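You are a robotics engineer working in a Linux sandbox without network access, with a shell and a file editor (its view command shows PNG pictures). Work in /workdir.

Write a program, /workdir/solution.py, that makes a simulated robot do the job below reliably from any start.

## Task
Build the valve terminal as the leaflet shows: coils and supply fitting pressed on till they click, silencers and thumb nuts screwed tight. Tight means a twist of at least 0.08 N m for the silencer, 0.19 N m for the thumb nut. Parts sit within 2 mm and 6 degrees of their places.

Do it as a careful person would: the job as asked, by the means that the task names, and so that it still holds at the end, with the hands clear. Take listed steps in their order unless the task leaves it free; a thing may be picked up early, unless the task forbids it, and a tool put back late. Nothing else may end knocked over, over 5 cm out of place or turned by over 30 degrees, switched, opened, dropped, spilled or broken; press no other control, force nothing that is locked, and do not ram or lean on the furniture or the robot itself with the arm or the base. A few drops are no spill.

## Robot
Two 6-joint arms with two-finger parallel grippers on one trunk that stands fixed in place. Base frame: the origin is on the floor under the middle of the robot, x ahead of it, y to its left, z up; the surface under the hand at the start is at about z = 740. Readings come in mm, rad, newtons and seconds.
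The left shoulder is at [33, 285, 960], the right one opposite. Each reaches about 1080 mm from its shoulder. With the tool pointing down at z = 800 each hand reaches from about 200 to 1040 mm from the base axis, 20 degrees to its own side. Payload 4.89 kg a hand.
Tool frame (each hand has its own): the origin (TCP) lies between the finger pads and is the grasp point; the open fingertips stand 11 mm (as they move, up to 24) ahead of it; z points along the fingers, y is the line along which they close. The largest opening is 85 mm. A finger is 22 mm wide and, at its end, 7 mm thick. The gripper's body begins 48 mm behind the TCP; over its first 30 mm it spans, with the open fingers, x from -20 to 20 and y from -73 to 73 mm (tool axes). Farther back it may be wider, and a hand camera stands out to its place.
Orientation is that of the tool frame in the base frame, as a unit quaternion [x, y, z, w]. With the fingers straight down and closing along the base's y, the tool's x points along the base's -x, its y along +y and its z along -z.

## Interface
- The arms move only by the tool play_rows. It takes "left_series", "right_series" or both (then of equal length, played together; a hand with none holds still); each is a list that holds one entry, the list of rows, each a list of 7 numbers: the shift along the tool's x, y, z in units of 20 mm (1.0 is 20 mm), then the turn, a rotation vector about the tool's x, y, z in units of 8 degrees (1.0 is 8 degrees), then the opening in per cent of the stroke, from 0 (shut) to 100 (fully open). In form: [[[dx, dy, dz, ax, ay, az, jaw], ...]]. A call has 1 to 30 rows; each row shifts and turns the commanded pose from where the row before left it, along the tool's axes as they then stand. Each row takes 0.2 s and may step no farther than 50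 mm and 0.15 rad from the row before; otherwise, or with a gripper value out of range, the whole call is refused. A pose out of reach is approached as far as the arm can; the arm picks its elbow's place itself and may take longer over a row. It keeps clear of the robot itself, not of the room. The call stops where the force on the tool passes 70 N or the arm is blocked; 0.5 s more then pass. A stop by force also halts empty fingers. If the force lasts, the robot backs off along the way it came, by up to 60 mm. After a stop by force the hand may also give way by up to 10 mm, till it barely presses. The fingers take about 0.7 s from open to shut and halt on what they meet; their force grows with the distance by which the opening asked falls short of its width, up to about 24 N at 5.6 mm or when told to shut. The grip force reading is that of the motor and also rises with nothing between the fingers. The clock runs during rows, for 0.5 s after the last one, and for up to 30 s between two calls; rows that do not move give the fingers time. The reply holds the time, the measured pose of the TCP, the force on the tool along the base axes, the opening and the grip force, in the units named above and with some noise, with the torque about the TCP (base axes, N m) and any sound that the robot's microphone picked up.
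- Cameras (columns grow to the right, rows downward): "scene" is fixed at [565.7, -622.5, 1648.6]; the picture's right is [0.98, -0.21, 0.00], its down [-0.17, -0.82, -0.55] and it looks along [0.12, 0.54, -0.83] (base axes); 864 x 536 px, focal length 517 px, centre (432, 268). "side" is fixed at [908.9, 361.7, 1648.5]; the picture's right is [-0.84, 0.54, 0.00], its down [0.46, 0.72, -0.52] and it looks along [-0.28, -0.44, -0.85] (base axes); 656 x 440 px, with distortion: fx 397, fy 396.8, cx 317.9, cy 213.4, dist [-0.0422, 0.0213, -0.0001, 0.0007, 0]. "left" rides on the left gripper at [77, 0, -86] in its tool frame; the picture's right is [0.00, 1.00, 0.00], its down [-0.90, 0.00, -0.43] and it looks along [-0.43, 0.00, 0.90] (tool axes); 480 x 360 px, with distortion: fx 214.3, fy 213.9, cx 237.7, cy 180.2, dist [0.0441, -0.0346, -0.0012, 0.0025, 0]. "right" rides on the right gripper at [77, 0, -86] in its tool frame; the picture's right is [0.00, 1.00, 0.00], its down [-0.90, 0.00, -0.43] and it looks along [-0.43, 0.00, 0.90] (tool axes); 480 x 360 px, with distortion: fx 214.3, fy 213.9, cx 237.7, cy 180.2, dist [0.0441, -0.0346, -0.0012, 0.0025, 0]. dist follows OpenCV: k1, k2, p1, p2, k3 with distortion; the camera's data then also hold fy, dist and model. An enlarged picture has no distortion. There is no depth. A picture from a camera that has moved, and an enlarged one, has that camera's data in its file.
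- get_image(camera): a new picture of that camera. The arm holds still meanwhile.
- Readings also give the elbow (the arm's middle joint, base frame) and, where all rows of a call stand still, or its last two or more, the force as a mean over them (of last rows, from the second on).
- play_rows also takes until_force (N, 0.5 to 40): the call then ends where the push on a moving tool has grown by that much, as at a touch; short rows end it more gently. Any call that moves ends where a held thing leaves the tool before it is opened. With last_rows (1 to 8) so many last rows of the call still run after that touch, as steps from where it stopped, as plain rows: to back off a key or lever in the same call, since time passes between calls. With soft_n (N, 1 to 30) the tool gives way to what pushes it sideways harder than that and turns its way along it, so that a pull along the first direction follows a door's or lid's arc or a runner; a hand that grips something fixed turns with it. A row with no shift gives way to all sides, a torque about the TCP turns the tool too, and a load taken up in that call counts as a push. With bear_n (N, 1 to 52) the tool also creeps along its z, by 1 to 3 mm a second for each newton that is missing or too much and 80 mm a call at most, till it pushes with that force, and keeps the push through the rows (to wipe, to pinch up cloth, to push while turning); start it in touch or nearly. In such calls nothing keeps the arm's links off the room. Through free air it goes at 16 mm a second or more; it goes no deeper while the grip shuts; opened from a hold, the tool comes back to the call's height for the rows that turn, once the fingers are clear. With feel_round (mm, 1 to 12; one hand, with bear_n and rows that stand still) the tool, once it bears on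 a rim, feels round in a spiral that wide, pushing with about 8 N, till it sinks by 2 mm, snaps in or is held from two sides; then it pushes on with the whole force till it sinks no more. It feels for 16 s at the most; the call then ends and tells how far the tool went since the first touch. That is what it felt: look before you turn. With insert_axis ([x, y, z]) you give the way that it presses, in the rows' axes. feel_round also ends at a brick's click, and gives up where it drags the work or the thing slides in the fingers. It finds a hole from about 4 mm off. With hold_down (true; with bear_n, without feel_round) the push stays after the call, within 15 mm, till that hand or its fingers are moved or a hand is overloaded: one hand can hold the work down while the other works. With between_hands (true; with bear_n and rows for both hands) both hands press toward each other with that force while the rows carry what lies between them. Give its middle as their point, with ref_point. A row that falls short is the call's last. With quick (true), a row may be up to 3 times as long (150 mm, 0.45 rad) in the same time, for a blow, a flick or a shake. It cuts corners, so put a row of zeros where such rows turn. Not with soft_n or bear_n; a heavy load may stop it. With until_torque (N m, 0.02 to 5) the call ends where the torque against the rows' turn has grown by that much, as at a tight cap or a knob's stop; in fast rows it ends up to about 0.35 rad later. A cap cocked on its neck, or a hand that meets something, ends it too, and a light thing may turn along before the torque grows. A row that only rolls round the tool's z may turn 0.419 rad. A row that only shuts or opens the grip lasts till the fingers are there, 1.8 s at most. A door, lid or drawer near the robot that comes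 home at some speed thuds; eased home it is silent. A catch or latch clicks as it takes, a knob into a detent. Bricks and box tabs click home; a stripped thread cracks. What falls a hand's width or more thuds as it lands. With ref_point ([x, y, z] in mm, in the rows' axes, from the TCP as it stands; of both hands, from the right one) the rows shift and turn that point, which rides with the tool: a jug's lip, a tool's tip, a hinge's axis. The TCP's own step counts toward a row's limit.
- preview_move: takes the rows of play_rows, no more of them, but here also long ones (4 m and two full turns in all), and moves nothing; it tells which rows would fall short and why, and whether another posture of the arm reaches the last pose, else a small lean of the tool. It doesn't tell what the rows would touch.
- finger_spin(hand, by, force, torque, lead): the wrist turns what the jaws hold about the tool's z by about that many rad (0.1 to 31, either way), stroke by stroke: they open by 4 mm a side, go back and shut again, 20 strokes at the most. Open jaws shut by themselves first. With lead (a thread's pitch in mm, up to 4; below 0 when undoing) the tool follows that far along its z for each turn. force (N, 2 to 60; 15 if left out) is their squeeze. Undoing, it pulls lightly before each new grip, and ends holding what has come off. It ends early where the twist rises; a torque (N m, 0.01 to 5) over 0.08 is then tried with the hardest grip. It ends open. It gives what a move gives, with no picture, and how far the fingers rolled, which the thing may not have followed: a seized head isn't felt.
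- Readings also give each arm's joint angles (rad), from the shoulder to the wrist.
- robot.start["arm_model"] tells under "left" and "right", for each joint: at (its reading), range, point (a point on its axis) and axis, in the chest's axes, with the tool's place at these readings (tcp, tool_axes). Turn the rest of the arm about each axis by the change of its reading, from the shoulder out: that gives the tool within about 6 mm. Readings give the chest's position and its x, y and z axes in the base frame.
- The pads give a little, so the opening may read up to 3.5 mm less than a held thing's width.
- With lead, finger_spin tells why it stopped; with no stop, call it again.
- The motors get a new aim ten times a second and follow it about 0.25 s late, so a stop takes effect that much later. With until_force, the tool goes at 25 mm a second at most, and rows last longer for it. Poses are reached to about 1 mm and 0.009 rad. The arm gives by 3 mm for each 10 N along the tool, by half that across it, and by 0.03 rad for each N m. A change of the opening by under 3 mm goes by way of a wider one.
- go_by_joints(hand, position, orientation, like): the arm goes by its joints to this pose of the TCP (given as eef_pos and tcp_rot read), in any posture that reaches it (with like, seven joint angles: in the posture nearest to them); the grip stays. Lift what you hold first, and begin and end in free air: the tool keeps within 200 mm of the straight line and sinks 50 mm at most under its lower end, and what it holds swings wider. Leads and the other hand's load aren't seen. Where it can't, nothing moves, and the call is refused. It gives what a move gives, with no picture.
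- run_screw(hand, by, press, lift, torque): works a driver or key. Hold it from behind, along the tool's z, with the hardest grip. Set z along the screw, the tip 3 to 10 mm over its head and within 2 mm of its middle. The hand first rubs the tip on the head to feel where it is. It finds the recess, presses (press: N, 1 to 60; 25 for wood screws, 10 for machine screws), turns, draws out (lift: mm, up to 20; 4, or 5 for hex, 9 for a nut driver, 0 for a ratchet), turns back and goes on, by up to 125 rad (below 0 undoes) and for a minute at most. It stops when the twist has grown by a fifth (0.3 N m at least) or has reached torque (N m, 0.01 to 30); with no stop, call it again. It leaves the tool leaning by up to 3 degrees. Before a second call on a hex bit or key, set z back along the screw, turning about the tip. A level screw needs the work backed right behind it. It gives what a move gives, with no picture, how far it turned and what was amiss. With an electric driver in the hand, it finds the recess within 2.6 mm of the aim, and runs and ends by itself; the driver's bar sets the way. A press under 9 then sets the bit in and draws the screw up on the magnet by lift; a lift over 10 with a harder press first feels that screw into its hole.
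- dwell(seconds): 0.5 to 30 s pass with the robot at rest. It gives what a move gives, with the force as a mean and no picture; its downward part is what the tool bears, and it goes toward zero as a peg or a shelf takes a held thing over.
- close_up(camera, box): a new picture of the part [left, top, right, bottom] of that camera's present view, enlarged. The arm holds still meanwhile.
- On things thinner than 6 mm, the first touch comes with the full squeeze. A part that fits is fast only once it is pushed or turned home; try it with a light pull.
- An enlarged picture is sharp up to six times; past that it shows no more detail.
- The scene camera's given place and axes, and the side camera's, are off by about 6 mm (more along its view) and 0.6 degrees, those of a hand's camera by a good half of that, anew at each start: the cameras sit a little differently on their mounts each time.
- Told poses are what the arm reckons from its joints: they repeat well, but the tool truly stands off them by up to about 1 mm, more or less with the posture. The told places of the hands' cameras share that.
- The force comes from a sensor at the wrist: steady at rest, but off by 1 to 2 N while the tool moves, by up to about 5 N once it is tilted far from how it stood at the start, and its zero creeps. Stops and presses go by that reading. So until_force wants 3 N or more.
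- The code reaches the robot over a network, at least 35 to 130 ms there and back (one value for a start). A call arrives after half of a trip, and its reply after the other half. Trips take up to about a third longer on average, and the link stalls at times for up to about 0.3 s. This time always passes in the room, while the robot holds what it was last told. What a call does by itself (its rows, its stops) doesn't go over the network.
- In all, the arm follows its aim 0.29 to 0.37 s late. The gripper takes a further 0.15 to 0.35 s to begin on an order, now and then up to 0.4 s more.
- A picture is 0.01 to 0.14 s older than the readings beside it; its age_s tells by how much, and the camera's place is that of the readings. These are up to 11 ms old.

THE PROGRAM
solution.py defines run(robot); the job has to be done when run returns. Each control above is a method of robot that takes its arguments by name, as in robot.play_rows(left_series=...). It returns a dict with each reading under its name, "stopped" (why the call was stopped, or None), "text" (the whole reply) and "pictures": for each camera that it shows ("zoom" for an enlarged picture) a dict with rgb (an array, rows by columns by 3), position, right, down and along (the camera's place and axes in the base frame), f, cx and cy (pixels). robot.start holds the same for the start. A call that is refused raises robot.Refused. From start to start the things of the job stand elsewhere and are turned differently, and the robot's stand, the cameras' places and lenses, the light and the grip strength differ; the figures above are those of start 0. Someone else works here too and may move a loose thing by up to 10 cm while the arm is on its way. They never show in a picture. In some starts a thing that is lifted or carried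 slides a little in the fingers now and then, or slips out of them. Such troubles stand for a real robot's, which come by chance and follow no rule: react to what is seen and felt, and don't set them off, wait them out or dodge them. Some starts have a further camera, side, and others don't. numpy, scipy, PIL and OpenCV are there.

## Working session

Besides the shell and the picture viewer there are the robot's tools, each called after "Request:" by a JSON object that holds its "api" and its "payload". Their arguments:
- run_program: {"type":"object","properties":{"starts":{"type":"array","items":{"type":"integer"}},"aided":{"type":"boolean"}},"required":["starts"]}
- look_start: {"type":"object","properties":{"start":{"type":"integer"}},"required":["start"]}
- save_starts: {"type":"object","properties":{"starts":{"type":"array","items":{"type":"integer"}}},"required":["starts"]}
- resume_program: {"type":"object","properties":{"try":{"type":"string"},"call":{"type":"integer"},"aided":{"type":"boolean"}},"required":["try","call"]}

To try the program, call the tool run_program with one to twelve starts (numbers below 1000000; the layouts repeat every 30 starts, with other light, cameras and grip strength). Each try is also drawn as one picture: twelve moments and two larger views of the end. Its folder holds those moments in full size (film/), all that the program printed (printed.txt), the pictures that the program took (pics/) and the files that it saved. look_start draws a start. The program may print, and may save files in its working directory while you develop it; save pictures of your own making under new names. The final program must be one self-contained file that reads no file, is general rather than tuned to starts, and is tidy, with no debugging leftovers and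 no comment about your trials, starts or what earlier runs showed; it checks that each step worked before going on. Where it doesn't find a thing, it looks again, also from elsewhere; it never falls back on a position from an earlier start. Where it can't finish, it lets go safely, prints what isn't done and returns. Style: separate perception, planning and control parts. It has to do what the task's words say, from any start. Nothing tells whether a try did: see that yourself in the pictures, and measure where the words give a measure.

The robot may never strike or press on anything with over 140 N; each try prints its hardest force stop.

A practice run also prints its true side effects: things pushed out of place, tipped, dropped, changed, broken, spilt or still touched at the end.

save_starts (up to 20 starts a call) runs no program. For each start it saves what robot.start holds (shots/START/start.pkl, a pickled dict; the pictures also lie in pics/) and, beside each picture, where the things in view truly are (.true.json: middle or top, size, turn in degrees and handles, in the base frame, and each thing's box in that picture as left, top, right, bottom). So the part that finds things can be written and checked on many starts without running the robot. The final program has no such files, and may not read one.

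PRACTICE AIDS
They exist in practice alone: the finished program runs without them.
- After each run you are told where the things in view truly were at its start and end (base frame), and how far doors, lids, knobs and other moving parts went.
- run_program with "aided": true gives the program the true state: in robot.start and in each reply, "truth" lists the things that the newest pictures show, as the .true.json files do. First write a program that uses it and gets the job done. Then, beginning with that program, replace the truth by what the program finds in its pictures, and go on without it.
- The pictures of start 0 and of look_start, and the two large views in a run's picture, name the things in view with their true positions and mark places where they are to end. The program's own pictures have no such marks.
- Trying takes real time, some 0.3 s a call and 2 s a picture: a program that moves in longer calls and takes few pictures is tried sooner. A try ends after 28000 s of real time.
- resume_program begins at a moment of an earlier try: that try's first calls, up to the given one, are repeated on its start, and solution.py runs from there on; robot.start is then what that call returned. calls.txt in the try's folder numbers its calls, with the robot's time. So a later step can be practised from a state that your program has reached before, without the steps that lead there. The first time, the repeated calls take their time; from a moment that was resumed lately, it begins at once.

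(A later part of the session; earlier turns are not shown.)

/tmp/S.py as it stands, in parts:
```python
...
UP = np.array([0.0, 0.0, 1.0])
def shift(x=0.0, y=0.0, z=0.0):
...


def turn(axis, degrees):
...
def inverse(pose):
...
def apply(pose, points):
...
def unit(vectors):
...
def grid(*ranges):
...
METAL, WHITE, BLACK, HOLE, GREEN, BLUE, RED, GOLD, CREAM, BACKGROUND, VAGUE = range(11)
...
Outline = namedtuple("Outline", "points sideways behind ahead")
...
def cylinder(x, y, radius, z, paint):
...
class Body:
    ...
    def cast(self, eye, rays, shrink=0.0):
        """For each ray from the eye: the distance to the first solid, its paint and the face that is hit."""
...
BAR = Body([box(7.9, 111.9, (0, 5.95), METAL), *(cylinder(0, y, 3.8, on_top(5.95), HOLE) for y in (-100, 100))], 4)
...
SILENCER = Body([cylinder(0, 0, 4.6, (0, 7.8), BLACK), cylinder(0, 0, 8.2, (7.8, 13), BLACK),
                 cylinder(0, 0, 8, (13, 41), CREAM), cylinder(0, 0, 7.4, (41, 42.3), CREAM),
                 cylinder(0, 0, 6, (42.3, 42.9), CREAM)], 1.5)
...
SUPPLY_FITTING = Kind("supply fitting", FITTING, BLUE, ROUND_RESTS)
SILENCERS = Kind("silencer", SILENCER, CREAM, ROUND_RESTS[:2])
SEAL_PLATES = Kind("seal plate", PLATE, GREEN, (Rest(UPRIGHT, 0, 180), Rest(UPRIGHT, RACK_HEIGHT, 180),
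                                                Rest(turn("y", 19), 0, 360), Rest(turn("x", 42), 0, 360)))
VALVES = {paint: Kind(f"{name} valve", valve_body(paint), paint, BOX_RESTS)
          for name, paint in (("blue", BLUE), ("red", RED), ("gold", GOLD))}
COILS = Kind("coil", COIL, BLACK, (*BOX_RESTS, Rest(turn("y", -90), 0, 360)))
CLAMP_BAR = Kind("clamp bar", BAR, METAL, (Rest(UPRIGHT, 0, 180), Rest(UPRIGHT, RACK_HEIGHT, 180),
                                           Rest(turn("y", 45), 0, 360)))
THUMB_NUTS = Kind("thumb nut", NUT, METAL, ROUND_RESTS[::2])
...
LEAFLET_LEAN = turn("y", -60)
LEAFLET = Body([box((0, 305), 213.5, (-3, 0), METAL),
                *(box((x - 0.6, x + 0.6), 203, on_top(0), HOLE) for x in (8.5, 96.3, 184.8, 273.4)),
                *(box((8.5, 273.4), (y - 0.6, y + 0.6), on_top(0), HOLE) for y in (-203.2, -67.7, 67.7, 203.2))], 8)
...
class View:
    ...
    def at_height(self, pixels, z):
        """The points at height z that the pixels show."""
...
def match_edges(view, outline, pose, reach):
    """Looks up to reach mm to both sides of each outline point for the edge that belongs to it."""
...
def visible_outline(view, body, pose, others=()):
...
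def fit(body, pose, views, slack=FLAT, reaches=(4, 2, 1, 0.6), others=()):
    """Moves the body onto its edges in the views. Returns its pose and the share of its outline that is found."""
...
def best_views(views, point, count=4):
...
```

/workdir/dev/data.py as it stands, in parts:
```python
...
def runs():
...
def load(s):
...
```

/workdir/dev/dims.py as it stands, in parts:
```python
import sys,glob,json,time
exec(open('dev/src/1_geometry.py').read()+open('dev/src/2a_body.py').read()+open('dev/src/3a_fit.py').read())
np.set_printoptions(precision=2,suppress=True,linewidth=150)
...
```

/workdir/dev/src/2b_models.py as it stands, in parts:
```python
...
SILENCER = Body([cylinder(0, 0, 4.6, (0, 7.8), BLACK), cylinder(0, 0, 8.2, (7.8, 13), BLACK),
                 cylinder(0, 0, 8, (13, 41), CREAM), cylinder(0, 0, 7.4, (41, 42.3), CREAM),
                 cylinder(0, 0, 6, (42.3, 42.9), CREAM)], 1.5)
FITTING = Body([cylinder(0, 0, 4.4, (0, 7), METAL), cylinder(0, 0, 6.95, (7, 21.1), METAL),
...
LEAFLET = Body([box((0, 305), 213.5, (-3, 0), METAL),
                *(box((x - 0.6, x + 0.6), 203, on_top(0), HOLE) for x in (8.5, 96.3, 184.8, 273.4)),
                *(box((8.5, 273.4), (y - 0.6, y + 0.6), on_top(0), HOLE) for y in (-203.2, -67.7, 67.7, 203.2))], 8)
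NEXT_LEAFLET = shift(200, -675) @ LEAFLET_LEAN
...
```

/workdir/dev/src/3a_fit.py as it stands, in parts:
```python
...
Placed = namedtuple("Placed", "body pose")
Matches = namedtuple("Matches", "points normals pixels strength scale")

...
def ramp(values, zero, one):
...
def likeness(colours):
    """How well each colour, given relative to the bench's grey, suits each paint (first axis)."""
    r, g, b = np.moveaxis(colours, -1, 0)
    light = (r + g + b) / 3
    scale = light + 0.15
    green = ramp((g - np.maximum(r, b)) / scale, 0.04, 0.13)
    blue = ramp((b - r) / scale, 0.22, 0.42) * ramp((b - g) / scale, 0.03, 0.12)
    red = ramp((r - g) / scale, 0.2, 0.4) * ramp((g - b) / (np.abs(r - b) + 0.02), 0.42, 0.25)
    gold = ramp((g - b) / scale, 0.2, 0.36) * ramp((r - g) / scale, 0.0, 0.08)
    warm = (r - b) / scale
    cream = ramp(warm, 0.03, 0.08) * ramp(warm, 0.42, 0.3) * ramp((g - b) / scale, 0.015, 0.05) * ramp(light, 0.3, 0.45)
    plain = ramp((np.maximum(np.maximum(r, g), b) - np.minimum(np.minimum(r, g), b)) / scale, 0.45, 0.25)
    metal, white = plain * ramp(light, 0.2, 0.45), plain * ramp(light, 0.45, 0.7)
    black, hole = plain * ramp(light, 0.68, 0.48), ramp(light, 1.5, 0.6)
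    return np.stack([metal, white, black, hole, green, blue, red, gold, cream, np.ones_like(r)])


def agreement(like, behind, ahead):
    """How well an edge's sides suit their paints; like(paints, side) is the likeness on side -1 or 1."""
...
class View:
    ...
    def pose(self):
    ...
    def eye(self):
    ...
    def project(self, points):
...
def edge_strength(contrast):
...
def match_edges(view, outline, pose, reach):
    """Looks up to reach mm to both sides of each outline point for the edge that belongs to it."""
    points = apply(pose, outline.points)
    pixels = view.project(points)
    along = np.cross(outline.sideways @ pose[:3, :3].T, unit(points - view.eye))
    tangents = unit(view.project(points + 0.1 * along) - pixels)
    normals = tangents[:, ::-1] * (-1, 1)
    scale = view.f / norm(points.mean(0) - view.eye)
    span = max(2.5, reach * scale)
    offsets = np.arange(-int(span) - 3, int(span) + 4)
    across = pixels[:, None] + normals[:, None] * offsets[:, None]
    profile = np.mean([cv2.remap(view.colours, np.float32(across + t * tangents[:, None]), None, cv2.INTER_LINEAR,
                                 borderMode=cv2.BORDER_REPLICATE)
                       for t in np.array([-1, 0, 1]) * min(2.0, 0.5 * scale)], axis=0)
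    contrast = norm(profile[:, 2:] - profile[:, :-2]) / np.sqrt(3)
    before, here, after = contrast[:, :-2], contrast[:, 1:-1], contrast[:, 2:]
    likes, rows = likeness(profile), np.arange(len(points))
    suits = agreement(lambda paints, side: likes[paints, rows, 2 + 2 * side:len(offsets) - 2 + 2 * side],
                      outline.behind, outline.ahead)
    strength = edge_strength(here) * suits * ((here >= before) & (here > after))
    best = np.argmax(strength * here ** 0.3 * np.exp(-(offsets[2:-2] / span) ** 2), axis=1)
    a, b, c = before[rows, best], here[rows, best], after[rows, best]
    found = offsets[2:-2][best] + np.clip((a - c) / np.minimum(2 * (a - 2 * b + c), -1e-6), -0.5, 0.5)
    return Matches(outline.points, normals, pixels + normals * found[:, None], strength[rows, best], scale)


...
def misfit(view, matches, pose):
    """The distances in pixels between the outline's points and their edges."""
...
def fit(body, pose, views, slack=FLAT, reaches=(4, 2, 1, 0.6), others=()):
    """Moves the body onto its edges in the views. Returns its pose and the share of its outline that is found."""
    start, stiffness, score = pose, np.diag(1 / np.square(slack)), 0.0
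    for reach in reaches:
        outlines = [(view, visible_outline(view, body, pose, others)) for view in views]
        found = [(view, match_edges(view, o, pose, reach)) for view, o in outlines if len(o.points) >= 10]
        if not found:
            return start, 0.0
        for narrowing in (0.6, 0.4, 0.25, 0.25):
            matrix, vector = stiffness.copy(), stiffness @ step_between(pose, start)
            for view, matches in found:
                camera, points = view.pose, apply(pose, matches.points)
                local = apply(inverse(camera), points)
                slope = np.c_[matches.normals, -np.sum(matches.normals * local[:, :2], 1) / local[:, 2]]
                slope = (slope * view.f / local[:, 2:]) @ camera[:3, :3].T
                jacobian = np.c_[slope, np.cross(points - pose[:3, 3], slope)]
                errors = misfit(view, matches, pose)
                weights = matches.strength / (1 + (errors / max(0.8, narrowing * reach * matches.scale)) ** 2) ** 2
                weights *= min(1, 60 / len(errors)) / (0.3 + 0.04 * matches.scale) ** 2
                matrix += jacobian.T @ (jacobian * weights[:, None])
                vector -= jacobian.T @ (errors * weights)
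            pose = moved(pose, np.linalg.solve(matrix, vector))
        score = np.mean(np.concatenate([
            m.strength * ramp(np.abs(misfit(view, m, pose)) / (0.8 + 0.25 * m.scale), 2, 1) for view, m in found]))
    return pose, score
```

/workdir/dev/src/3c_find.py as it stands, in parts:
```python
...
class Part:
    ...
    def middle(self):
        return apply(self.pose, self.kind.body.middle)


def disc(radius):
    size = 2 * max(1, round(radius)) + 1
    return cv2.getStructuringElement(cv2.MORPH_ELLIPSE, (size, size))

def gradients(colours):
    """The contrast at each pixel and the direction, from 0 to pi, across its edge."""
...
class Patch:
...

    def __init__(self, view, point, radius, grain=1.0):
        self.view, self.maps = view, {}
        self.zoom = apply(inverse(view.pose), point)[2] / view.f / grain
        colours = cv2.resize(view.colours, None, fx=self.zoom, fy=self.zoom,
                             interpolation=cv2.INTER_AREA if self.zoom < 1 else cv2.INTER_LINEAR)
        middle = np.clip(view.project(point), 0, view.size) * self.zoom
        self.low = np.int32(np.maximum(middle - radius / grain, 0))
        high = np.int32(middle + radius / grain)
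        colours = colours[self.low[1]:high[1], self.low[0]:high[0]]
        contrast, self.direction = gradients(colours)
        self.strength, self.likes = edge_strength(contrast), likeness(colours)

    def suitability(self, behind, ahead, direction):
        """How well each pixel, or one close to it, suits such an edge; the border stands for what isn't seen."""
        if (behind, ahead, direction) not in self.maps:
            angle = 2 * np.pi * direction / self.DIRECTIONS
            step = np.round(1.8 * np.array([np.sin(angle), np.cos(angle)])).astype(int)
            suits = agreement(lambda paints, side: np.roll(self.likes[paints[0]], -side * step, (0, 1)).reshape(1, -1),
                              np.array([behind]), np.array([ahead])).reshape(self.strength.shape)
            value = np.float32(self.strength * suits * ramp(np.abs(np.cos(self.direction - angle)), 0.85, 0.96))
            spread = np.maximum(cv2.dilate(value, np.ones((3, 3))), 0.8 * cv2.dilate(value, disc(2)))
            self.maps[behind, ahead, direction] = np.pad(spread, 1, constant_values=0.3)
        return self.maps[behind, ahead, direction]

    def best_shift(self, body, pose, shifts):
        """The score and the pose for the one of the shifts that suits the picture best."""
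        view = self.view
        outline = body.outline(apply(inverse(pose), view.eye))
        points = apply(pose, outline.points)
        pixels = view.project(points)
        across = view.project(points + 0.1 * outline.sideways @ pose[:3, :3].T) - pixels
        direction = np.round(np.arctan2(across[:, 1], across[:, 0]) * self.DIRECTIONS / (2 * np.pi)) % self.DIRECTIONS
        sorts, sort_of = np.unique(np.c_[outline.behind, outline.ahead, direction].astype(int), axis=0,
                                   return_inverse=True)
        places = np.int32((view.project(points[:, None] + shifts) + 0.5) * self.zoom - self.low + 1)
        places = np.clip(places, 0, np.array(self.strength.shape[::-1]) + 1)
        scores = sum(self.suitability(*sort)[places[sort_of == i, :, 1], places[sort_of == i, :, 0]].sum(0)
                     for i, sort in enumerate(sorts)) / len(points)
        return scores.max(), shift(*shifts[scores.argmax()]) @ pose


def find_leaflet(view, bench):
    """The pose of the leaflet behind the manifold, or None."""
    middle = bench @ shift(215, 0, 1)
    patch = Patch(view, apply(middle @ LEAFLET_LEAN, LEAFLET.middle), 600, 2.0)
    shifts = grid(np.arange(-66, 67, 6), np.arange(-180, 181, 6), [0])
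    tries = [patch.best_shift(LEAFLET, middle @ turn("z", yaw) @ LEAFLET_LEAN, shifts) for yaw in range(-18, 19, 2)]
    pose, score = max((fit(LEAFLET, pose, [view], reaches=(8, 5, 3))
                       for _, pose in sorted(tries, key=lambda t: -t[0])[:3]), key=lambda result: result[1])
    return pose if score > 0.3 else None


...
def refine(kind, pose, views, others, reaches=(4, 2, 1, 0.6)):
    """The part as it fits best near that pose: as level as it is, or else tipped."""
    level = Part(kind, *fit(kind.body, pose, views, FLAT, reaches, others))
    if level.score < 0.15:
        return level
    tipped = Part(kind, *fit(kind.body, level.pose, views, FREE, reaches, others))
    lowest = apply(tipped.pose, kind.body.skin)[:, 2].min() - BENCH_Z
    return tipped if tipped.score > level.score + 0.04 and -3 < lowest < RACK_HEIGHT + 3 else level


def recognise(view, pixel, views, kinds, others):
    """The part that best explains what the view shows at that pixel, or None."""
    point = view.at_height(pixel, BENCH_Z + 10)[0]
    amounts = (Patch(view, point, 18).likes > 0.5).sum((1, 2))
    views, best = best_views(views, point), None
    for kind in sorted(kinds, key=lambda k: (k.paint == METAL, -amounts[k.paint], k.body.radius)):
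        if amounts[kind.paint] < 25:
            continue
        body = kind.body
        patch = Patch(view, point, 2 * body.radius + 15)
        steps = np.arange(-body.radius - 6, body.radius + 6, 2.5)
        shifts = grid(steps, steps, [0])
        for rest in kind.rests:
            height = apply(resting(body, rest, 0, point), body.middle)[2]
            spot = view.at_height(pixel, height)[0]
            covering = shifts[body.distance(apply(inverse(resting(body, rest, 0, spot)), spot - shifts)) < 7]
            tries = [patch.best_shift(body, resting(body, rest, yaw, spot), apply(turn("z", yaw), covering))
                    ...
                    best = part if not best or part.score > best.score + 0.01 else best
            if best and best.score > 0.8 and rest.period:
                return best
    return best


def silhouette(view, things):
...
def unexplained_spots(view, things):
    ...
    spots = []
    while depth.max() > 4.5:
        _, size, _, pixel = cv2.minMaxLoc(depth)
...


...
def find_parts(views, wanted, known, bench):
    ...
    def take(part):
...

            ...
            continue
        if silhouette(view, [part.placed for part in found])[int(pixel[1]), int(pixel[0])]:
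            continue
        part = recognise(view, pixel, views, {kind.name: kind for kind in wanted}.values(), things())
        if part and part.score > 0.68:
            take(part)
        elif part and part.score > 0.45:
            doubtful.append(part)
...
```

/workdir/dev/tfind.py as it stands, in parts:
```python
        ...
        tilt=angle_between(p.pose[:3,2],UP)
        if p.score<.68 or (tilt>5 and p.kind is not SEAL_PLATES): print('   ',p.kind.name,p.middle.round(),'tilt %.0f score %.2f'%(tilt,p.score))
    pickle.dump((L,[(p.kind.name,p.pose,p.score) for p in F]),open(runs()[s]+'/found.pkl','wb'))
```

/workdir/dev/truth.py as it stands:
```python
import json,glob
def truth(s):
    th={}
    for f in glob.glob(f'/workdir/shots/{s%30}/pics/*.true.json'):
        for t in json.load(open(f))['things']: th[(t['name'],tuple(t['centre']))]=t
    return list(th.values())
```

```bash
cd /workdir/dev; python - <<'E'
s=open('src/3c_find.py').read()
a=s.index('    def __init__(self, view, point, radius, grain=1.0):'); b=s.index('def find_leaflet')
s=s[:a]+'''    def __init__(self, view, point, radius, grain=1.0):
        self.view, self.maps = view, {}
        self.zoom, self.side = apply(inverse(view.pose), point)[2] / view.f / grain, int(2 * radius / grain)
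        self.origin = self.side / 2 - self.zoom * view.project(point)
        matrix, size = np.c_[self.zoom * np.eye(2), self.origin], (self.side, self.side)
        colours = cv2.GaussianBlur(view.colours, (0, 0), 0.3 / self.zoom)
        colours = cv2.warpAffine(colours, matrix, size, borderMode=cv2.BORDER_REPLICATE)
        self.unseen = cv2.warpAffine(np.ones(view.size[::-1], np.uint8), matrix, size) == 0
        contrast, self.direction = gradients(colours)
        self.strength, self.likes = edge_strength(contrast), likeness(colours)

    def suitability(self, behind, ahead, direction):
        """How well each pixel, or one close to it, suits an edge of that direction between these paints."""
        if (behind, ahead, direction) not in self.maps:
            angle = 2 * np.pi * direction / self.DIRECTIONS
            step = np.round(1.8 * np.array([np.sin(angle), np.cos(angle)])).astype(int)
            suits = agreement(lambda paints, side: np.roll(self.likes[paints[0]], -side * step, (0, 1)).reshape(1, -1),
                              np.array([behind]), np.array([ahead])).reshape(self.strength.shape)
            value = np.float32(self.strength * suits * ramp(np.abs(np.cos(self.direction - float(angle))), 0.85, 0.96))
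            spread = np.maximum(cv2.dilate(value, np.ones((3, 3))), 0.8 * cv2.dilate(value, disc(2)))
            spread[self.unseen] = 0.3
            self.maps[behind, ahead, direction] = spread
        return self.maps[behind, ahead, direction]

    def best_shift(self, body, pose, shifts):
        """The score and the pose for the one of the shifts that suits the picture best."""
        view = self.view
        outline = body.outline(apply(inverse(pose), view.eye))
        chosen = np.flatnonzero(outline.behind != outline.ahead)
        outline = Outline(*(a[chosen[::1 + len(chosen) // 120]] for a in outline))
        points = apply(pose, outline.points)
        pixels = view.project(points)
        across = view.project(points + 0.1 * outline.sideways @ pose[:3, :3].T) - pixels
        direction = np.round(np.arctan2(across[:, 1], across[:, 0]) * self.DIRECTIONS / (2 * np.pi)) % self.DIRECTIONS
        places = np.round(pixels * self.zoom + self.origin).astype(int) @ (1, self.side)
        slides = (view.project(points.mean(0) + shifts) - view.project(points.mean(0))) * self.zoom
        slides = np.round(slides).astype(int) @ (1, self.side)
        sorts = np.c_[outline.behind, outline.ahead, direction].astype(int).tolist()
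        scores = sum(self.suitability(*sort).take(place + slides, mode="clip") for sort, place in zip(sorts, places))
        return scores.max() / len(places), shift(*shifts[scores.argmax()]) @ pose


'''+s[b:]
s=s.replace('''    shifts = grid(np.arange(-66, 67, 6), np.arange(-180, 181, 6), [0])
    tries = [patch.best_shift(LEAFLET, middle @ turn("z", yaw) @ LEAFLET_LEAN, shifts) for yaw in range(-18, 19, 2)]
''','''    shifts = grid(np.arange(-10, 11, 5), np.arange(-30, 31, 5), [0])
    tries = [patch.best_shift(LEAFLET, middle @ shift(x, y) @ turn("z", yaw) @ LEAFLET_LEAN, shifts)
             for x, y, yaw in grid(range(-50, 51, 25), range(-120, 121, 60), range(-15, 16, 3))]
''')
s=s.replace("if best and best.score > 0.8 and rest.period:","if best and best.score > 0.8 and (rest.period or kind.paint != METAL):")
open('src/3c_find.py','w').write(s)
s=open('src/3a_fit.py').read()
s=s.replace('"points normals pixels strength scale"','"points normals pixels strength weight scale"')
s=s.replace('''    return Matches(outline.points, normals, pixels + normals * found[:, None], strength[rows, best], scale)''','''    weight = np.where(outline.behind == outline.ahead, 0.1, 1)
    return Matches(outline.points, normals, pixels + normals * found[:, None], strength[rows, best], weight, scale)''')
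s=s.replace('''        score = np.mean(np.concatenate([
            m.strength * ramp(np.abs(misfit(view, m, pose)) / (0.8 + 0.25 * m.scale), 2, 1) for view, m in found]))
''','''        hits = [m.strength * ramp(np.abs(misfit(view, m, pose)) / (0.8 + 0.25 * m.scale), 2, 1) for view, m in found]
        score = float(np.average(np.concatenate(hits), weights=np.concatenate([m.weight for _, m in found])))
''')
open('src/3a_fit.py','w').write(s)
E
export OMP_NUM_THREADS=1 OPENBLAS_NUM_THREADS=1;VERB=1 timeout -s INT 100 python tfind.py 14 2>&1 | head -70 | cut -c1-150
```

```text
  seed [ 27. 238.  10.] ('blue valve', 0.69) 1.9
  seed [  12. -302.   10.] ('coil', 0.84) 0.2
  seed [ 41. 383.  10.] ('red valve', 0.69) 1.5
  seed [-48. 335.  10.] ('blue valve', 0.66) 1.6
  seed [-154. -130.   10.] ('coil', 0.85) 0.3
  seed [  35. -251.   10.] ('thumb nut', 0.82) 0.3
  seed [131. 190.  10.] ('gold valve', 0.63) 1.8
  seed [128. 179.  10.] ('gold valve', 0.63) 2.3
  seed [-75. -12.  10.] ('clamp bar', 0.76) 0.8
  seed [ 228. -177.   10.] ('coil', 0.9) 0.3
  seed [135. 210.  10.] ('gold valve', 0.63) 1.4
  seed [-50. 366.  10.] ('blue valve', 0.66) 1.5
  seed [ 90. -54.  10.] ('thumb nut', 0.81) 0.8
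  seed [127. 172.  10.] ('gold valve', 0.63) 1.6
  seed [139. 239.  10.] ('gold valve', 0.63) 1.5
  seed [134. 200.  10.] ('gold valve', 0.63) 1.5
  seed [138. 221.  10.] ('gold valve', 0.63) 1.3
  seed [-53. 311.  10.] ('blue valve', 0.66) 1.3
  seed [-49. 344.  10.] ('blue valve', 0.66) 1.4
  seed [-48. 343.  10.] ('blue valve', 0.66) 1.5
  seed [-48. 367.  10.] ('blue valve', 0.66) 1.5
  seed [141. 246.  10.] ('gold valve', 0.63) 1.4
  seed [-122.  147.   10.] ('seal plate', 0.95) 0.3
  seed [  28. -341.   10.] ('coil', 0.87) 0.3
  seed [-51. 308.  10.] ('blue valve', 0.66) 1.2
  seed [-167.  375.   10.] ('seal plate', 0.83) 0.3
  seed [133. 203.  10.] ('gold valve', 0.63) 1.0
  seed [125. 168.  10.] ('gold valve', 0.63) 1.0
  seed [-52. 367.  10.] ('blue valve', 0.66) 1.2
  seed [-50. 320.  10.] ('blue valve', 0.67) 1.1
  seed [ -15. -202.   10.] ('supply fitting', 0.78) 0.8
  seed [-50. 296.  10.] ('blue valve', 0.66) 0.8
  seed [141. 259.  10.] ('gold valve', 0.63) 1.1
  seed [-46. 391.  10.] ('blue valve', 0.66) 0.9
  seed [141.  26.  10.] ('silencer', 0.72) 0.2
  seed [142. 237.  10.] ('gold valve', 0.63) 1.0
  seed [ -52. -276.   10.] ('silencer', 0.7) 0.2
  seed [ 241. -134.   10.] None 0.0
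  seed [-58. 389.  10.] ('blue valve', 0.66) 1.2
  seed [319. 460.  10.] None 0.0
  seed [-158.  321.   10.] ('seal plate', 0.9) 0.2
  seed [ 20. 457.  10.] None 0.0
  seed [ 234. -454.   10.] None 0.0
  seed [-56. 289.  10.] ('blue valve', 0.66) 1.1
  seed [124. 159.  10.] ('gold valve', 0.63) 0.9
  seed [150. 269.  10.] ('gold valve', 0.63) 0.9
  seed [-155.  246.   10.] ('seal plate', 0.91) 0.2
  seed [ 229. -457.   10.] None 0.0
  seed [ 206. -447.   10.] None 0.0
  seed [ 63. 376.  10.] None 0.0
  seed [-55.   7.  10.] ('blue valve', 0.18) 1.1
  seed [-113. -200.   10.] None 0.0
  seed [ 72. 288.  10.] None 0.0
  seed [ 275. -450.   10.] None 0.0
  seed [253. 464.  10.] None 0.0
  seed [-57. -35.  10.] None 0.7
  seed [-56. -31.  10.] None 0.6
  seed [150. 220.  10.] ('gold valve', 0.63) 1.2
  seed [-33. 325.  10.] ('blue valve', 0.66) 1.1
  seed [ 322. -450.   10.] None 0.0
  seed [ 267. -454.   10.] None 0.0
  seed [-57. -28.  10.] ('blue valve', 0.22) 1.3
  seed [ 25. 170.  10.] None 0.0
  seed [ 216. -133.   10.] None 0.0
  seed [ 270. -134.   10.] None 0.0
  seed [ 39. 170.  10.] None 0.0
  seed [124. 229.  10.] ('gold valve', 0.63) 1.2
14 leaflet [200.  86.   1.] -1.2 0.41 1.0s; parts 18 52s seeds 67 min score 0.63
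    blue valve [774. 334. 760.] tilt 0 score 0.67
    gold valve [957. 208. 760.] tilt 0 score 0.63
```

```bash
cd /workdir/dev; cat >> data.py <<'E'
KINDS={k.name:k for k in [SUPPLY_FITTING,SILENCERS,SEAL_PLATES,*VALVES.values(),COILS,CLAMP_BAR,THUMB_NUTS]}
def hits(v,body,pose,others=(),size=320,reach=.8):
    o=visible_outline(v,body,pose,others)
    px=v.project(apply(pose,body.corners)); c=(px.min(0)+px.max(0))/2; z=size/(np.ptp(px,axis=0).max()*1.2+6)
    A=np.c_[z*np.eye(2),size/2-z*c]; im=cv2.warpAffine(np.ascontiguousarray(v.rgb[:,:,::-1]),A,(size,size),flags=cv2.INTER_CUBIC)
    if len(o.points)>2:
        m=match_edges(v,o,pose,reach); h=m.strength*ramp(np.abs(misfit(v,m,pose))/(0.8+0.25*m.scale),2,1)
        for q,k in zip(v.project(apply(pose,o.points))*z+A[:,2],h): cv2.circle(im,tuple(np.int32(q*16)),18,(255*(1-k),255*k,255*(1-k)),-1,cv2.LINE_AA,4)
    return im
def sheet(ims,cols,f='/workdir/v/a.png'):
    ims=list(ims)
    while len(ims)%cols: ims.append(0*ims[0])
    cv2.imwrite(f,np.vstack([np.hstack(ims[i:i+cols]) for i in range(0,len(ims),cols)]))
E
cat > /tmp/o.py <<'E'
import sys; sys.path.insert(0,'/workdir/dev')
from data import *
V,M=load(14); L,F=pickle.load(open(runs()[14]+'/found.pkl','rb')); views=[v for h,t,v in V if t=='survey']
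ims=[]
for n,p,s in F:
    if 'valve' in n or n=='silencer':
        for v in best_views(views,p[:3,3])[:3]: ims.append(hits(v,KINDS[n].body,p))
sheet(ims[:18],6)
E
python /tmp/o.py
```

```text
(no output)
```

View /workdir/v/a.png

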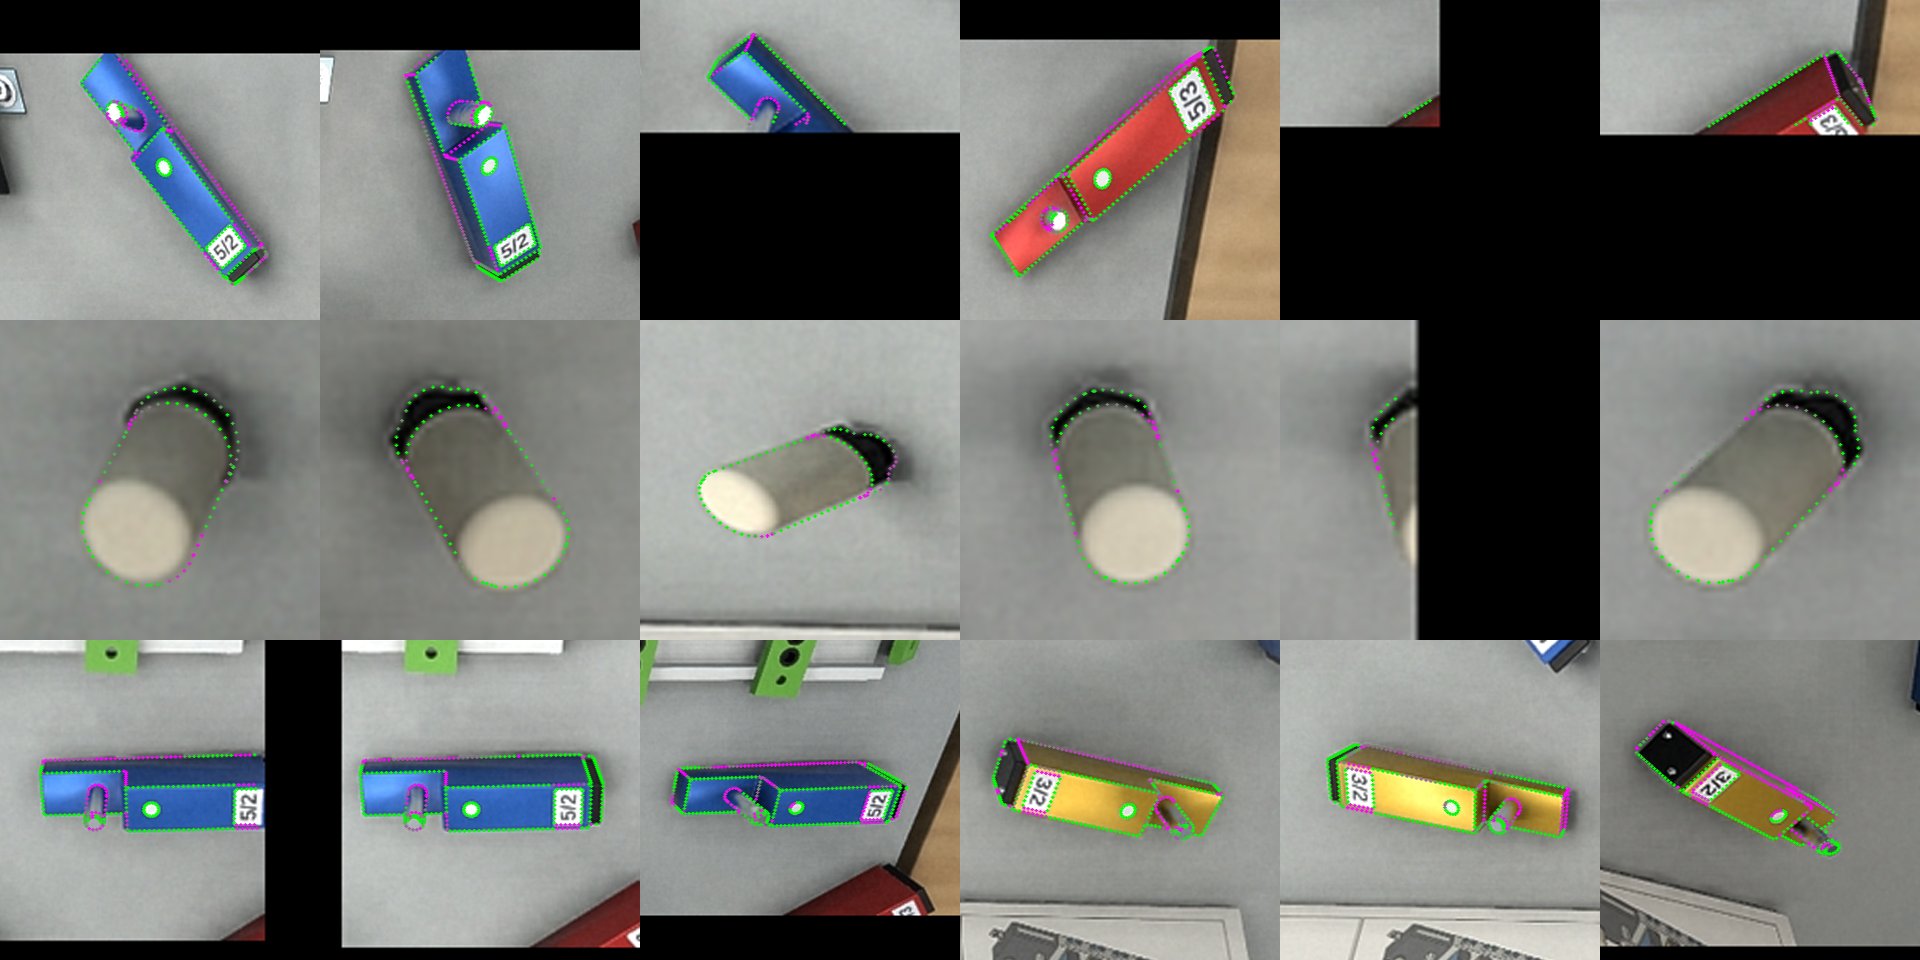

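```bash
cd /workdir/dev; python - <<'E'
s=open('src/3c_find.py').read()
s=s.replace("if best and best.score > 0.8 and (rest.period or kind.paint != METAL):","if best and best.score > (0.88 if kind.paint in (METAL, GREEN) else SURE):")
s=s.replace("part.score > 0.68:","part.score > SURE:").replace("part.score > 0.45:","part.score > LIKELY:")
s=s.replace('''                return best
    return best
''','''                break
        if best and best.score > SURE:
            break
    return best
''')
s='''# Shares of a part's outline that have to be found.
SURE, LIKELY = 0.6, 0.45


'''+s
open('src/3c_find.py','w').write(s)
E
export OMP_NUM_THREADS=1 OPENBLAS_NUM_THREADS=1; (timeout 500 python -u tfind.py 14 7 33 52 53 56 57 > /tmp/a.txt 2>&1 & sleep 1; timeout 500 python -u tfind.py 40 41 42 43 47 48 > /tmp/b.txt 2>&1; wait); cat /tmp/a.txt /tmp/b.txt
```

```text
14 leaflet [200.  86.   1.] -1.2 0.41 1.1s; parts 18 8s seeds 22 min score 0.63
    blue valve [774. 334. 760.] tilt 0 score 0.66
    gold valve [957. 208. 760.] tilt 0 score 0.63
7 leaflet [157. -23.   1.] 8.3 0.37 1.0s; parts 18 76s seeds 152 min score 0.45
   MISS clamp bar [542.0, -135.0, 743.0] 0 3.3
    thumb nut [ 693. -150.  746.] tilt 5 score 0.73
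    seal plate [523.  96. 750.] tilt 19 score 0.62
    supply fitting [ 479. -219.  746.] tilt 87 score 0.63
    thumb nut [ 573. -323.  746.] tilt 0 score 0.59
    gold valve [418. -84. 760.] tilt 0 score 0.55
    silencer [ 427. -296.  761.] tilt 0 score 0.46
    silencer [ 517. -274.  761.] tilt 0 score 0.45
33 leaflet [205.  68.   1.] 7.8 0.37 1.0s; parts 18 15s seeds 49 min score 0.60
    clamp bar [ 637. -103.  753.] tilt 9 score 0.92
    silencer [ 850. -283.  761.] tilt 0 score 0.68
    supply fitting [ 701. -491.  753.] tilt 0 score 0.66
    silencer [ 872. -194.  761.] tilt 0 score 0.60
52 leaflet [207. -71.   1.] 5.5 0.4 1.1s; parts 18 20s seeds 96 min score 0.55
    gold valve [532.  40. 760.] tilt 0 score 0.61
    silencer [ 666. -237.  761.] tilt 0 score 0.63
    silencer [ 828. -199.  761.] tilt 1 score 0.56
    supply fitting [ 625. -456.  753.] tilt 0 score 0.55
53 leaflet [212.  46.   1.] -7.8 0.39 1.1s; parts 17 12s seeds 55 min score 0.60
   MISS silencer [852.0, -284.0, 761.0] 0 175.8
    gold valve [625. 224. 761.] tilt 0 score 0.60
    coil [889. -26. 754.] tilt 0 score 0.63
    thumb nut [ 826. -215.  747.] tilt 5 score 0.90
    silencer [ 726. -161.  761.] tilt 0 score 0.63
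56 leaflet [205. -83.   1.] 7.3 0.39 1.1s; parts 18 89s seeds 73 min score 0.53
    thumb nut [746.  68. 748.] tilt 0 score 0.67
    red valve [1005.  304.  761.] tilt 0 score 0.60
    silencer [ 732. -268.  760.] tilt 0 score 0.61
    supply fitting [742. -34. 746.] tilt 91 score 0.61
    blue valve [956. 192. 762.] tilt 0 score 0.55
    silencer [ 723. -121.  760.] tilt 0 score 0.53
57 leaflet [217.  56.   1.] 0.8 0.4 1.1s; parts 18 8s seeds 21 min score 0.65
    silencer [ 909. -120.  761.] tilt 0 score 0.65
    thumb nut [ 721. -313.  747.] tilt 6 score 0.91
40 leaflet [162.   7.   1.] 4.7 0.33 1.1s; parts 18 43s seeds 102 min score 0.51
    clamp bar [505. -65. 749.] tilt 6 score 0.93
    blue valve [760.  16. 761.] tilt 0 score 0.65
    gold valve [625. 143. 759.] tilt 0 score 0.58
    silencer [ 691. -336.  761.] tilt 0 score 0.57
    silencer [ 727. -362.  762.] tilt 0 score 0.51
41 leaflet [185. -67.   1.] -3.8 0.33 1.0s; parts 18 46s seeds 66 min score 0.54
    silencer [ 587. -107.  761.] tilt 0 score 0.62
    gold valve [581. 140. 760.] tilt 0 score 0.60
    silencer [ 566. -266.  762.] tilt 0 score 0.54
42 leaflet [193.  26.   1.] -5.1 0.31 1.0s; parts 18 82s seeds 129 min score 0.55
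   MISS clamp bar [661.0, 34.0, 750.0] 3 7.8
    silencer [ 746. -146.  761.] tilt 0 score 0.66
    gold valve [768. 200. 760.] tilt 0 score 0.60
    supply fitting [ 964. -134.  753.] tilt 0 score 0.65
    silencer [ 632. -181.  761.] tilt 0 score 0.57
    blue valve [918.  95. 760.] tilt 3 score 0.55
43 leaflet [200.  -9.   1.] -0.6 0.42 1.2s; parts 18 44s seeds 74 min score 0.58
    silencer [670.   5. 761.] tilt 0 score 0.63
    silencer [ 804. -277.  761.] tilt 0 score 0.64
    gold valve [830. 232. 760.] tilt 1 score 0.58
47 leaflet [196.  -5.   1.] 1.5 0.42 1.1s; parts 18 8s seeds 18 min score 0.60
    silencer [679. -50. 762.] tilt 0 score 0.60
    silencer [ 847. -118.  763.] tilt 0 score 0.66
Traceback (most recent call last):
  File "/workdir/dev/tfind.py", line 23, in <module>
    t=time.time(); F=find_parts(views,ALL,known,B); S.recognise=real
                     ~~~~~~~~~~^^^^^^^^^^^^^^^^^^^
  File "/tmp/S.py", line 788, in find_parts
    spots = [(size, view, pixel) for view in views for size, pixel in unexplained_spots(view, known)]
                                                                      ~~~~~~~~~~~~~~~~~^^^^^^^^^^^^^
  File "/tmp/S.py", line 760, in unexplained_spots
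    edges = (contrast * max(1, scale / 1.5) > 0.05) & ~silhouette(view, things)
                                                       ~~~~~~~~~~^^^^^^^^^^^^^^
  File "/tmp/S.py", line 749, in silhouette
    points = apply(pose, grid(*(np.linspace(a, b, 2 + int((b - a) / 40)) for a, b in zip(low, high))))
  File "/tmp/S.py", line 53, in apply
    return np.asarray(points, float) @ pose[:3, :3].T + pose[:3, 3]
                                       ~~~~^^^^^^^^
TypeError: 'NoneType' object is not subscriptable
```

```bash
cd /workdir/dev; cat > /tmp/o.py <<'E'
import sys; sys.path.insert(0,'/workdir/dev')
from data import *
ims=[]
for s in (7,53,40,56,41,52):
  V,M=load(s); views=[v for h,t,v in V if t=='survey']
  for T in truth(s):
    if T['name']=='silencer':
        p=shift(*T['centre'][:2],740); vs=best_views(views,p[:3,3]); p,sc=fit(SILENCER,p,vs)
        for v in vs[:2]:
            im=hits(v,SILENCER,p,size=240); cv2.putText(im,f'{s} {sc:.2f}',(3,14),0,.5,(0,0,255)); ims.append(im)
            d=unit((v.eye-p[:3,3])*(1,1,0))
            c=[v.colours[tuple(np.clip(np.int32(v.project(apply(p,q))),0,v.size-1)[::-1])] for q in ((0,0,43),d*8+(0,0,28),np.cross(d,UP)*16)]
            print(s,*[f'{x.mean():.2f}/{(x[0]-x[2])/(x.mean()+.15):.2f}/{(x[1]-x[2])/(x.mean()+.15):.2f}' for x in c],end=' | ')
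  print()
sheet(ims[:24],8)
E
python /tmp/o.py
```

```text
7 1.43/0.12/0.08 0.76/0.02/0.02 1.07/-0.00/-0.00 | 7 0.90/-0.00/-0.00 0.45/-0.03/-0.02 0.94/-0.01/-0.01 | 7 1.35/0.10/0.07 0.80/0.08/0.06 0.81/-0.03/-0.01 | 7 1.35/0.11/0.07 0.66/0.05/0.05 0.96/-0.03/-0.02 | 
53 0.62/0.18/0.13 0.62/0.18/0.13 0.86/0.02/0.01 | 53 1.35/0.13/0.08 0.87/0.15/0.11 0.88/0.02/0.01 | 53 1.40/0.12/0.08 0.69/0.06/0.06 0.94/0.00/0.01 | 53 1.37/0.12/0.08 0.78/0.08/0.06 0.99/-0.00/0.00 | 
40 1.29/0.13/0.08 0.60/0.06/0.05 0.97/-0.00/-0.00 | 40 1.43/0.12/0.07 0.71/0.08/0.06 1.07/-0.01/0.01 | 40 1.26/0.13/0.08 0.58/0.12/0.08 0.96/-0.01/-0.01 | 40 1.28/0.11/0.06 0.74/0.12/0.08 0.80/-0.05/-0.03 | 
56 1.38/0.12/0.08 0.73/0.07/0.06 0.99/0.01/0.01 | 56 1.37/0.11/0.07 0.70/0.04/0.06 0.94/0.00/0.00 | 56 1.29/0.11/0.07 0.66/0.04/0.05 0.90/-0.01/-0.00 | 56 1.39/0.11/0.08 0.71/0.04/0.05 0.96/-0.00/-0.00 | 
41 1.43/0.13/0.08 0.78/0.04/0.05 1.01/-0.01/-0.01 | 41 1.46/0.13/0.08 0.72/0.10/0.08 1.06/-0.01/-0.01 | 41 1.31/0.12/0.08 0.70/0.08/0.07 0.95/-0.02/-0.01 | 41 1.39/0.12/0.08 0.81/0.07/0.07 1.02/-0.03/-0.01 | 
52 1.39/0.13/0.08 0.66/0.05/0.06 0.87/-0.01/-0.01 | 52 1.40/0.13/0.08 0.68/0.08/0.07 1.03/-0.00/-0.01 | 52 1.33/0.14/0.09 0.72/0.08/0.07 0.89/0.00/-0.00 | 52 1.48/0.13/0.08 0.81/0.08/0.07 1.03/0.01/0.00 | 
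```

View /workdir/v/a.png

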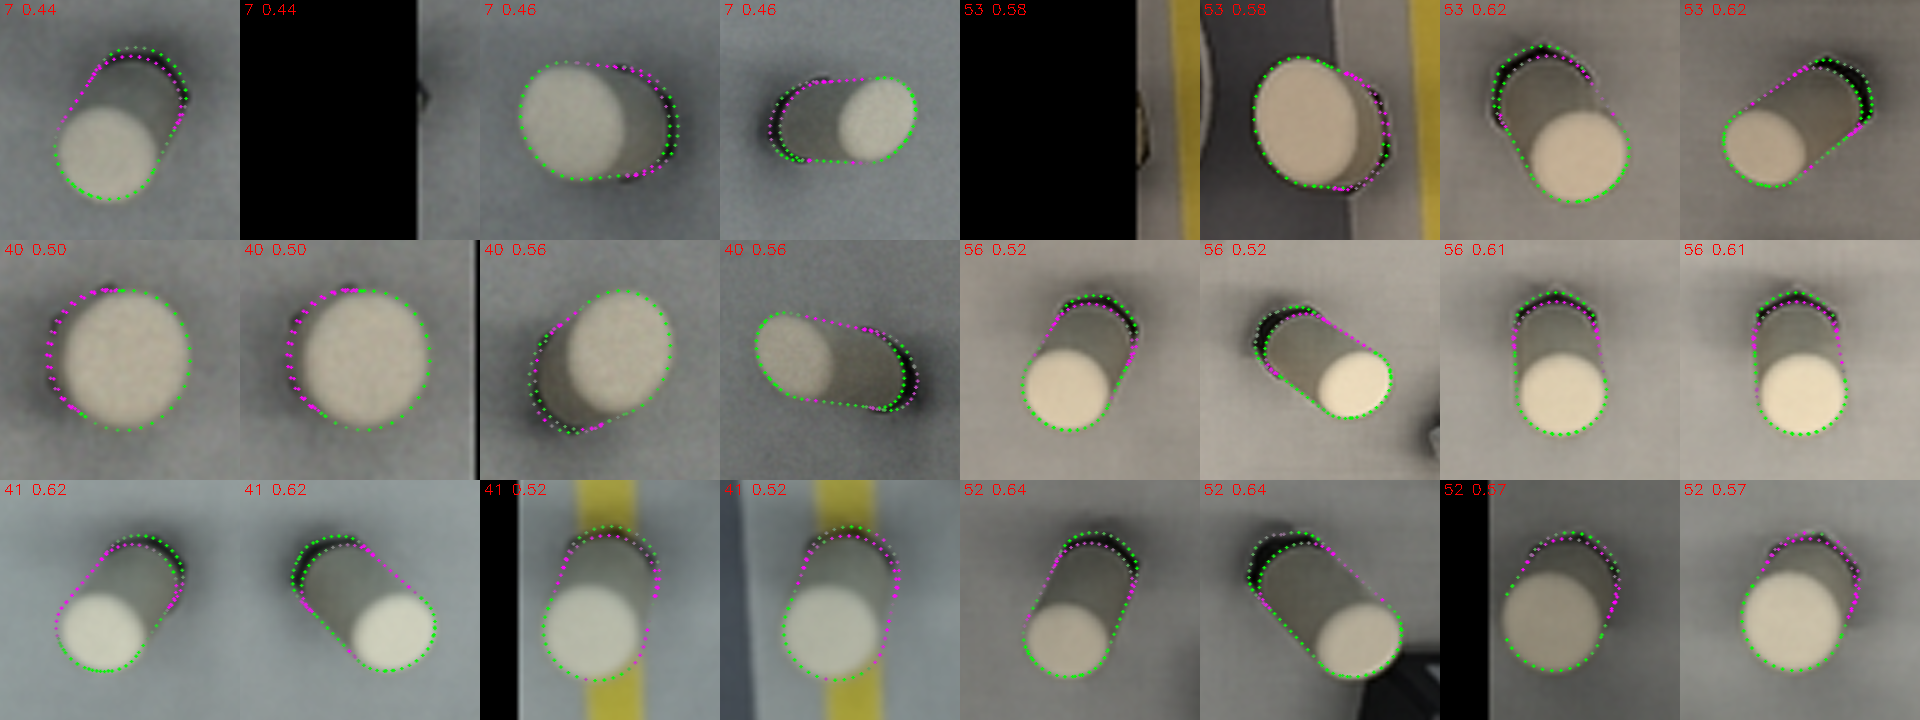

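```bash
cd /workdir/dev; python - <<'E'
import re
s=open('src/2b_models.py').read()
s=s.replace("cylinder(0, 0, 8, (13, 41), CREAM), cylinder(0, 0, 7.4, (41, 42.3), CREAM)","cylinder(0, 0, 8, (13, 41), HOLE), cylinder(0, 0, 7.6, (41, 42.1), CREAM)").replace("(42.3, 42.9)","(42.1, 42.9)")
s=s.replace("x - 0.6, x + 0.6","x - 2, x + 2").replace("y - 0.6, y + 0.6","y - 2, y + 2")
open('src/2b_models.py','w').write(s)
s=open('src/3c_find.py').read()
s=s.replace('''        if silhouette(view, [part.placed for part in found])[int(pixel[1]), int(pixel[0])]:
            continue
''','''        if any(p.hides(point, view.eye) for p in found) or sum(p.hides(point, view.eye) for p in doubtful) > 1:
            continue
''')
s=s.replace('''        return apply(self.pose, self.kind.body.middle)
''','''        return apply(self.pose, self.kind.body.middle)

    def hides(self, points, eye):
        rays = unit(points - eye) @ self.pose[:3, :3]
        return np.isfinite(self.kind.body.cast(apply(inverse(self.pose), eye), rays, -4)[0]).all()
''')
s=s.replace("depth.max() > 4.5","depth.max() > 3")
s=s.replace("tipped.score > level.score + 0.04","tipped.score > level.score + 0.06")
open('src/3c_find.py','w').write(s)
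for f in ('2a_body','2b_models','3a_fit'):
    s=open(f'src/{f}.py').read(); s=re.sub(r'\bHOLE\b','DIM',s).replace('black, hole =','black, dim =').replace('black, hole, green','black, dim, green'); open(f'src/{f}.py','w').write(s)
E
sed -i 's/p.score<.68 or (tilt>5/p.score<.6 or (tilt>5/' tfind.py
export OMP_NUM_THREADS=1 OPENBLAS_NUM_THREADS=1; (timeout 500 python -u tfind.py 14 7 33 52 53 56 57 > /tmp/a.txt 2>&1 & sleep 1; timeout 500 python -u tfind.py 40 41 42 43 47 48 > /tmp/b.txt 2>&1; wait); cat /tmp/a.txt /tmp/b.txt
```

```text
14 leaflet [199.  86.   1.] -1.0 0.4 1.1s; parts 18 8s seeds 22 min score 0.63
7 leaflet [157. -22.   1.] 8.2 0.36 1.0s; parts 18 147s seeds 185 min score 0.46
   MISS clamp bar [542.0, -135.0, 743.0] 0 319.5
    thumb nut [ 693. -150.  746.] tilt 5 score 0.73
    supply fitting [ 480. -218.  746.] tilt 90 score 0.60
    clamp bar [ 850. -218.  748.] tilt 45 score 0.62
    thumb nut [ 573. -323.  746.] tilt 0 score 0.59
    gold valve [418. -84. 760.] tilt 0 score 0.55
    silencer [ 427. -296.  761.] tilt 0 score 0.50
    silencer [ 517. -274.  761.] tilt 1 score 0.46
33 leaflet [204.  68.   0.] 7.7 0.36 1.1s; parts 18 13s seeds 74 min score 0.55
    clamp bar [ 637. -103.  753.] tilt 9 score 0.92
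    silencer [ 871. -194.  761.] tilt 0 score 0.55
52 leaflet [206. -70.   1.] 4.8 0.39 1.1s; parts 18 20s seeds 120 min score 0.52
    supply fitting [ 625. -456.  753.] tilt 0 score 0.55
    silencer [ 828. -199.  761.] tilt 0 score 0.52
53 leaflet [211.  47.   0.] -8.0 0.39 1.0s; parts 18 12s seeds 76 min score 0.59
    silencer [ 852. -284.  761.] tilt 0 score 0.59
56 leaflet [204. -83.   1.] 7.3 0.38 1.0s; parts 18 25s seeds 49 min score 0.54
    supply fitting [742. -34. 746.] tilt 91 score 0.61
    red valve [1005.  304.  761.] tilt 0 score 0.58
    silencer [ 723. -121.  760.] tilt 0 score 0.58
    blue valve [956. 192. 762.] tilt 0 score 0.54
57 leaflet [216.  56.   1.] 0.8 0.38 1.1s; parts 18 8s seeds 22 min score 0.64
Traceback (most recent call last):
  File "/workdir/dev/tfind.py", line 23, in <module>
    t=time.time(); F=find_parts(views,ALL,known,B); S.recognise=real
                     ~~~~~~~~~~^^^^^^^^^^^^^^^^^^^
  File "/tmp/S.py", line 792, in find_parts
    spots = [(size, view, pixel) for view in views for size, pixel in unexplained_spots(view, known)]
                                                                      ~~~~~~~~~~~~~~~~~^^^^^^^^^^^^^
  File "/tmp/S.py", line 764, in unexplained_spots
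    edges = (contrast * max(1, scale / 1.5) > 0.05) & ~silhouette(view, things)
                                                       ~~~~~~~~~~^^^^^^^^^^^^^^
  File "/tmp/S.py", line 753, in silhouette
    points = apply(pose, grid(*(np.linspace(a, b, 2 + int((b - a) / 40)) for a, b in zip(low, high))))
  File "/tmp/S.py", line 53, in apply
    return np.asarray(points, float) @ pose[:3, :3].T + pose[:3, 3]
                                       ~~~~^^^^^^^^
TypeError: 'NoneType' object is not subscriptable
```

```bash
cd /workdir/dev; cat > /tmp/o.py <<'E'
import sys; sys.path.insert(0,'/workdir/dev')
from data import *
from tfind import draw
ims=[]
for s in (7,14):
  V,M=load(s); L,F=pickle.load(open(runs()[s]+'/found.pkl','rb')); G=L@inverse(LEAFLET_LEAN)
  v=[v for h,t,v in V if t=='leaflet'][0]; ims.append(hits(v,LEAFLET,L,size=640,reach=3))
  if s==14:
    v=[v for h,t,v in V if t=='pads'][1]; print(apply(inverse(G),v.at_height([(1655-1452,533-364)],740)))
  else:
    for v in best_views([v for h,t,v in V if t=='survey'],np.array([850,-218,748.]))[:2]: ims.append(hits(v,BAR,[p for n,p,_ in F if n=='clamp bar'][0],size=640))
sheet(ims[:3],3)
E
python /tmp/o.py
```

```text
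[[189.95 209.08  -0.8 ]]
```

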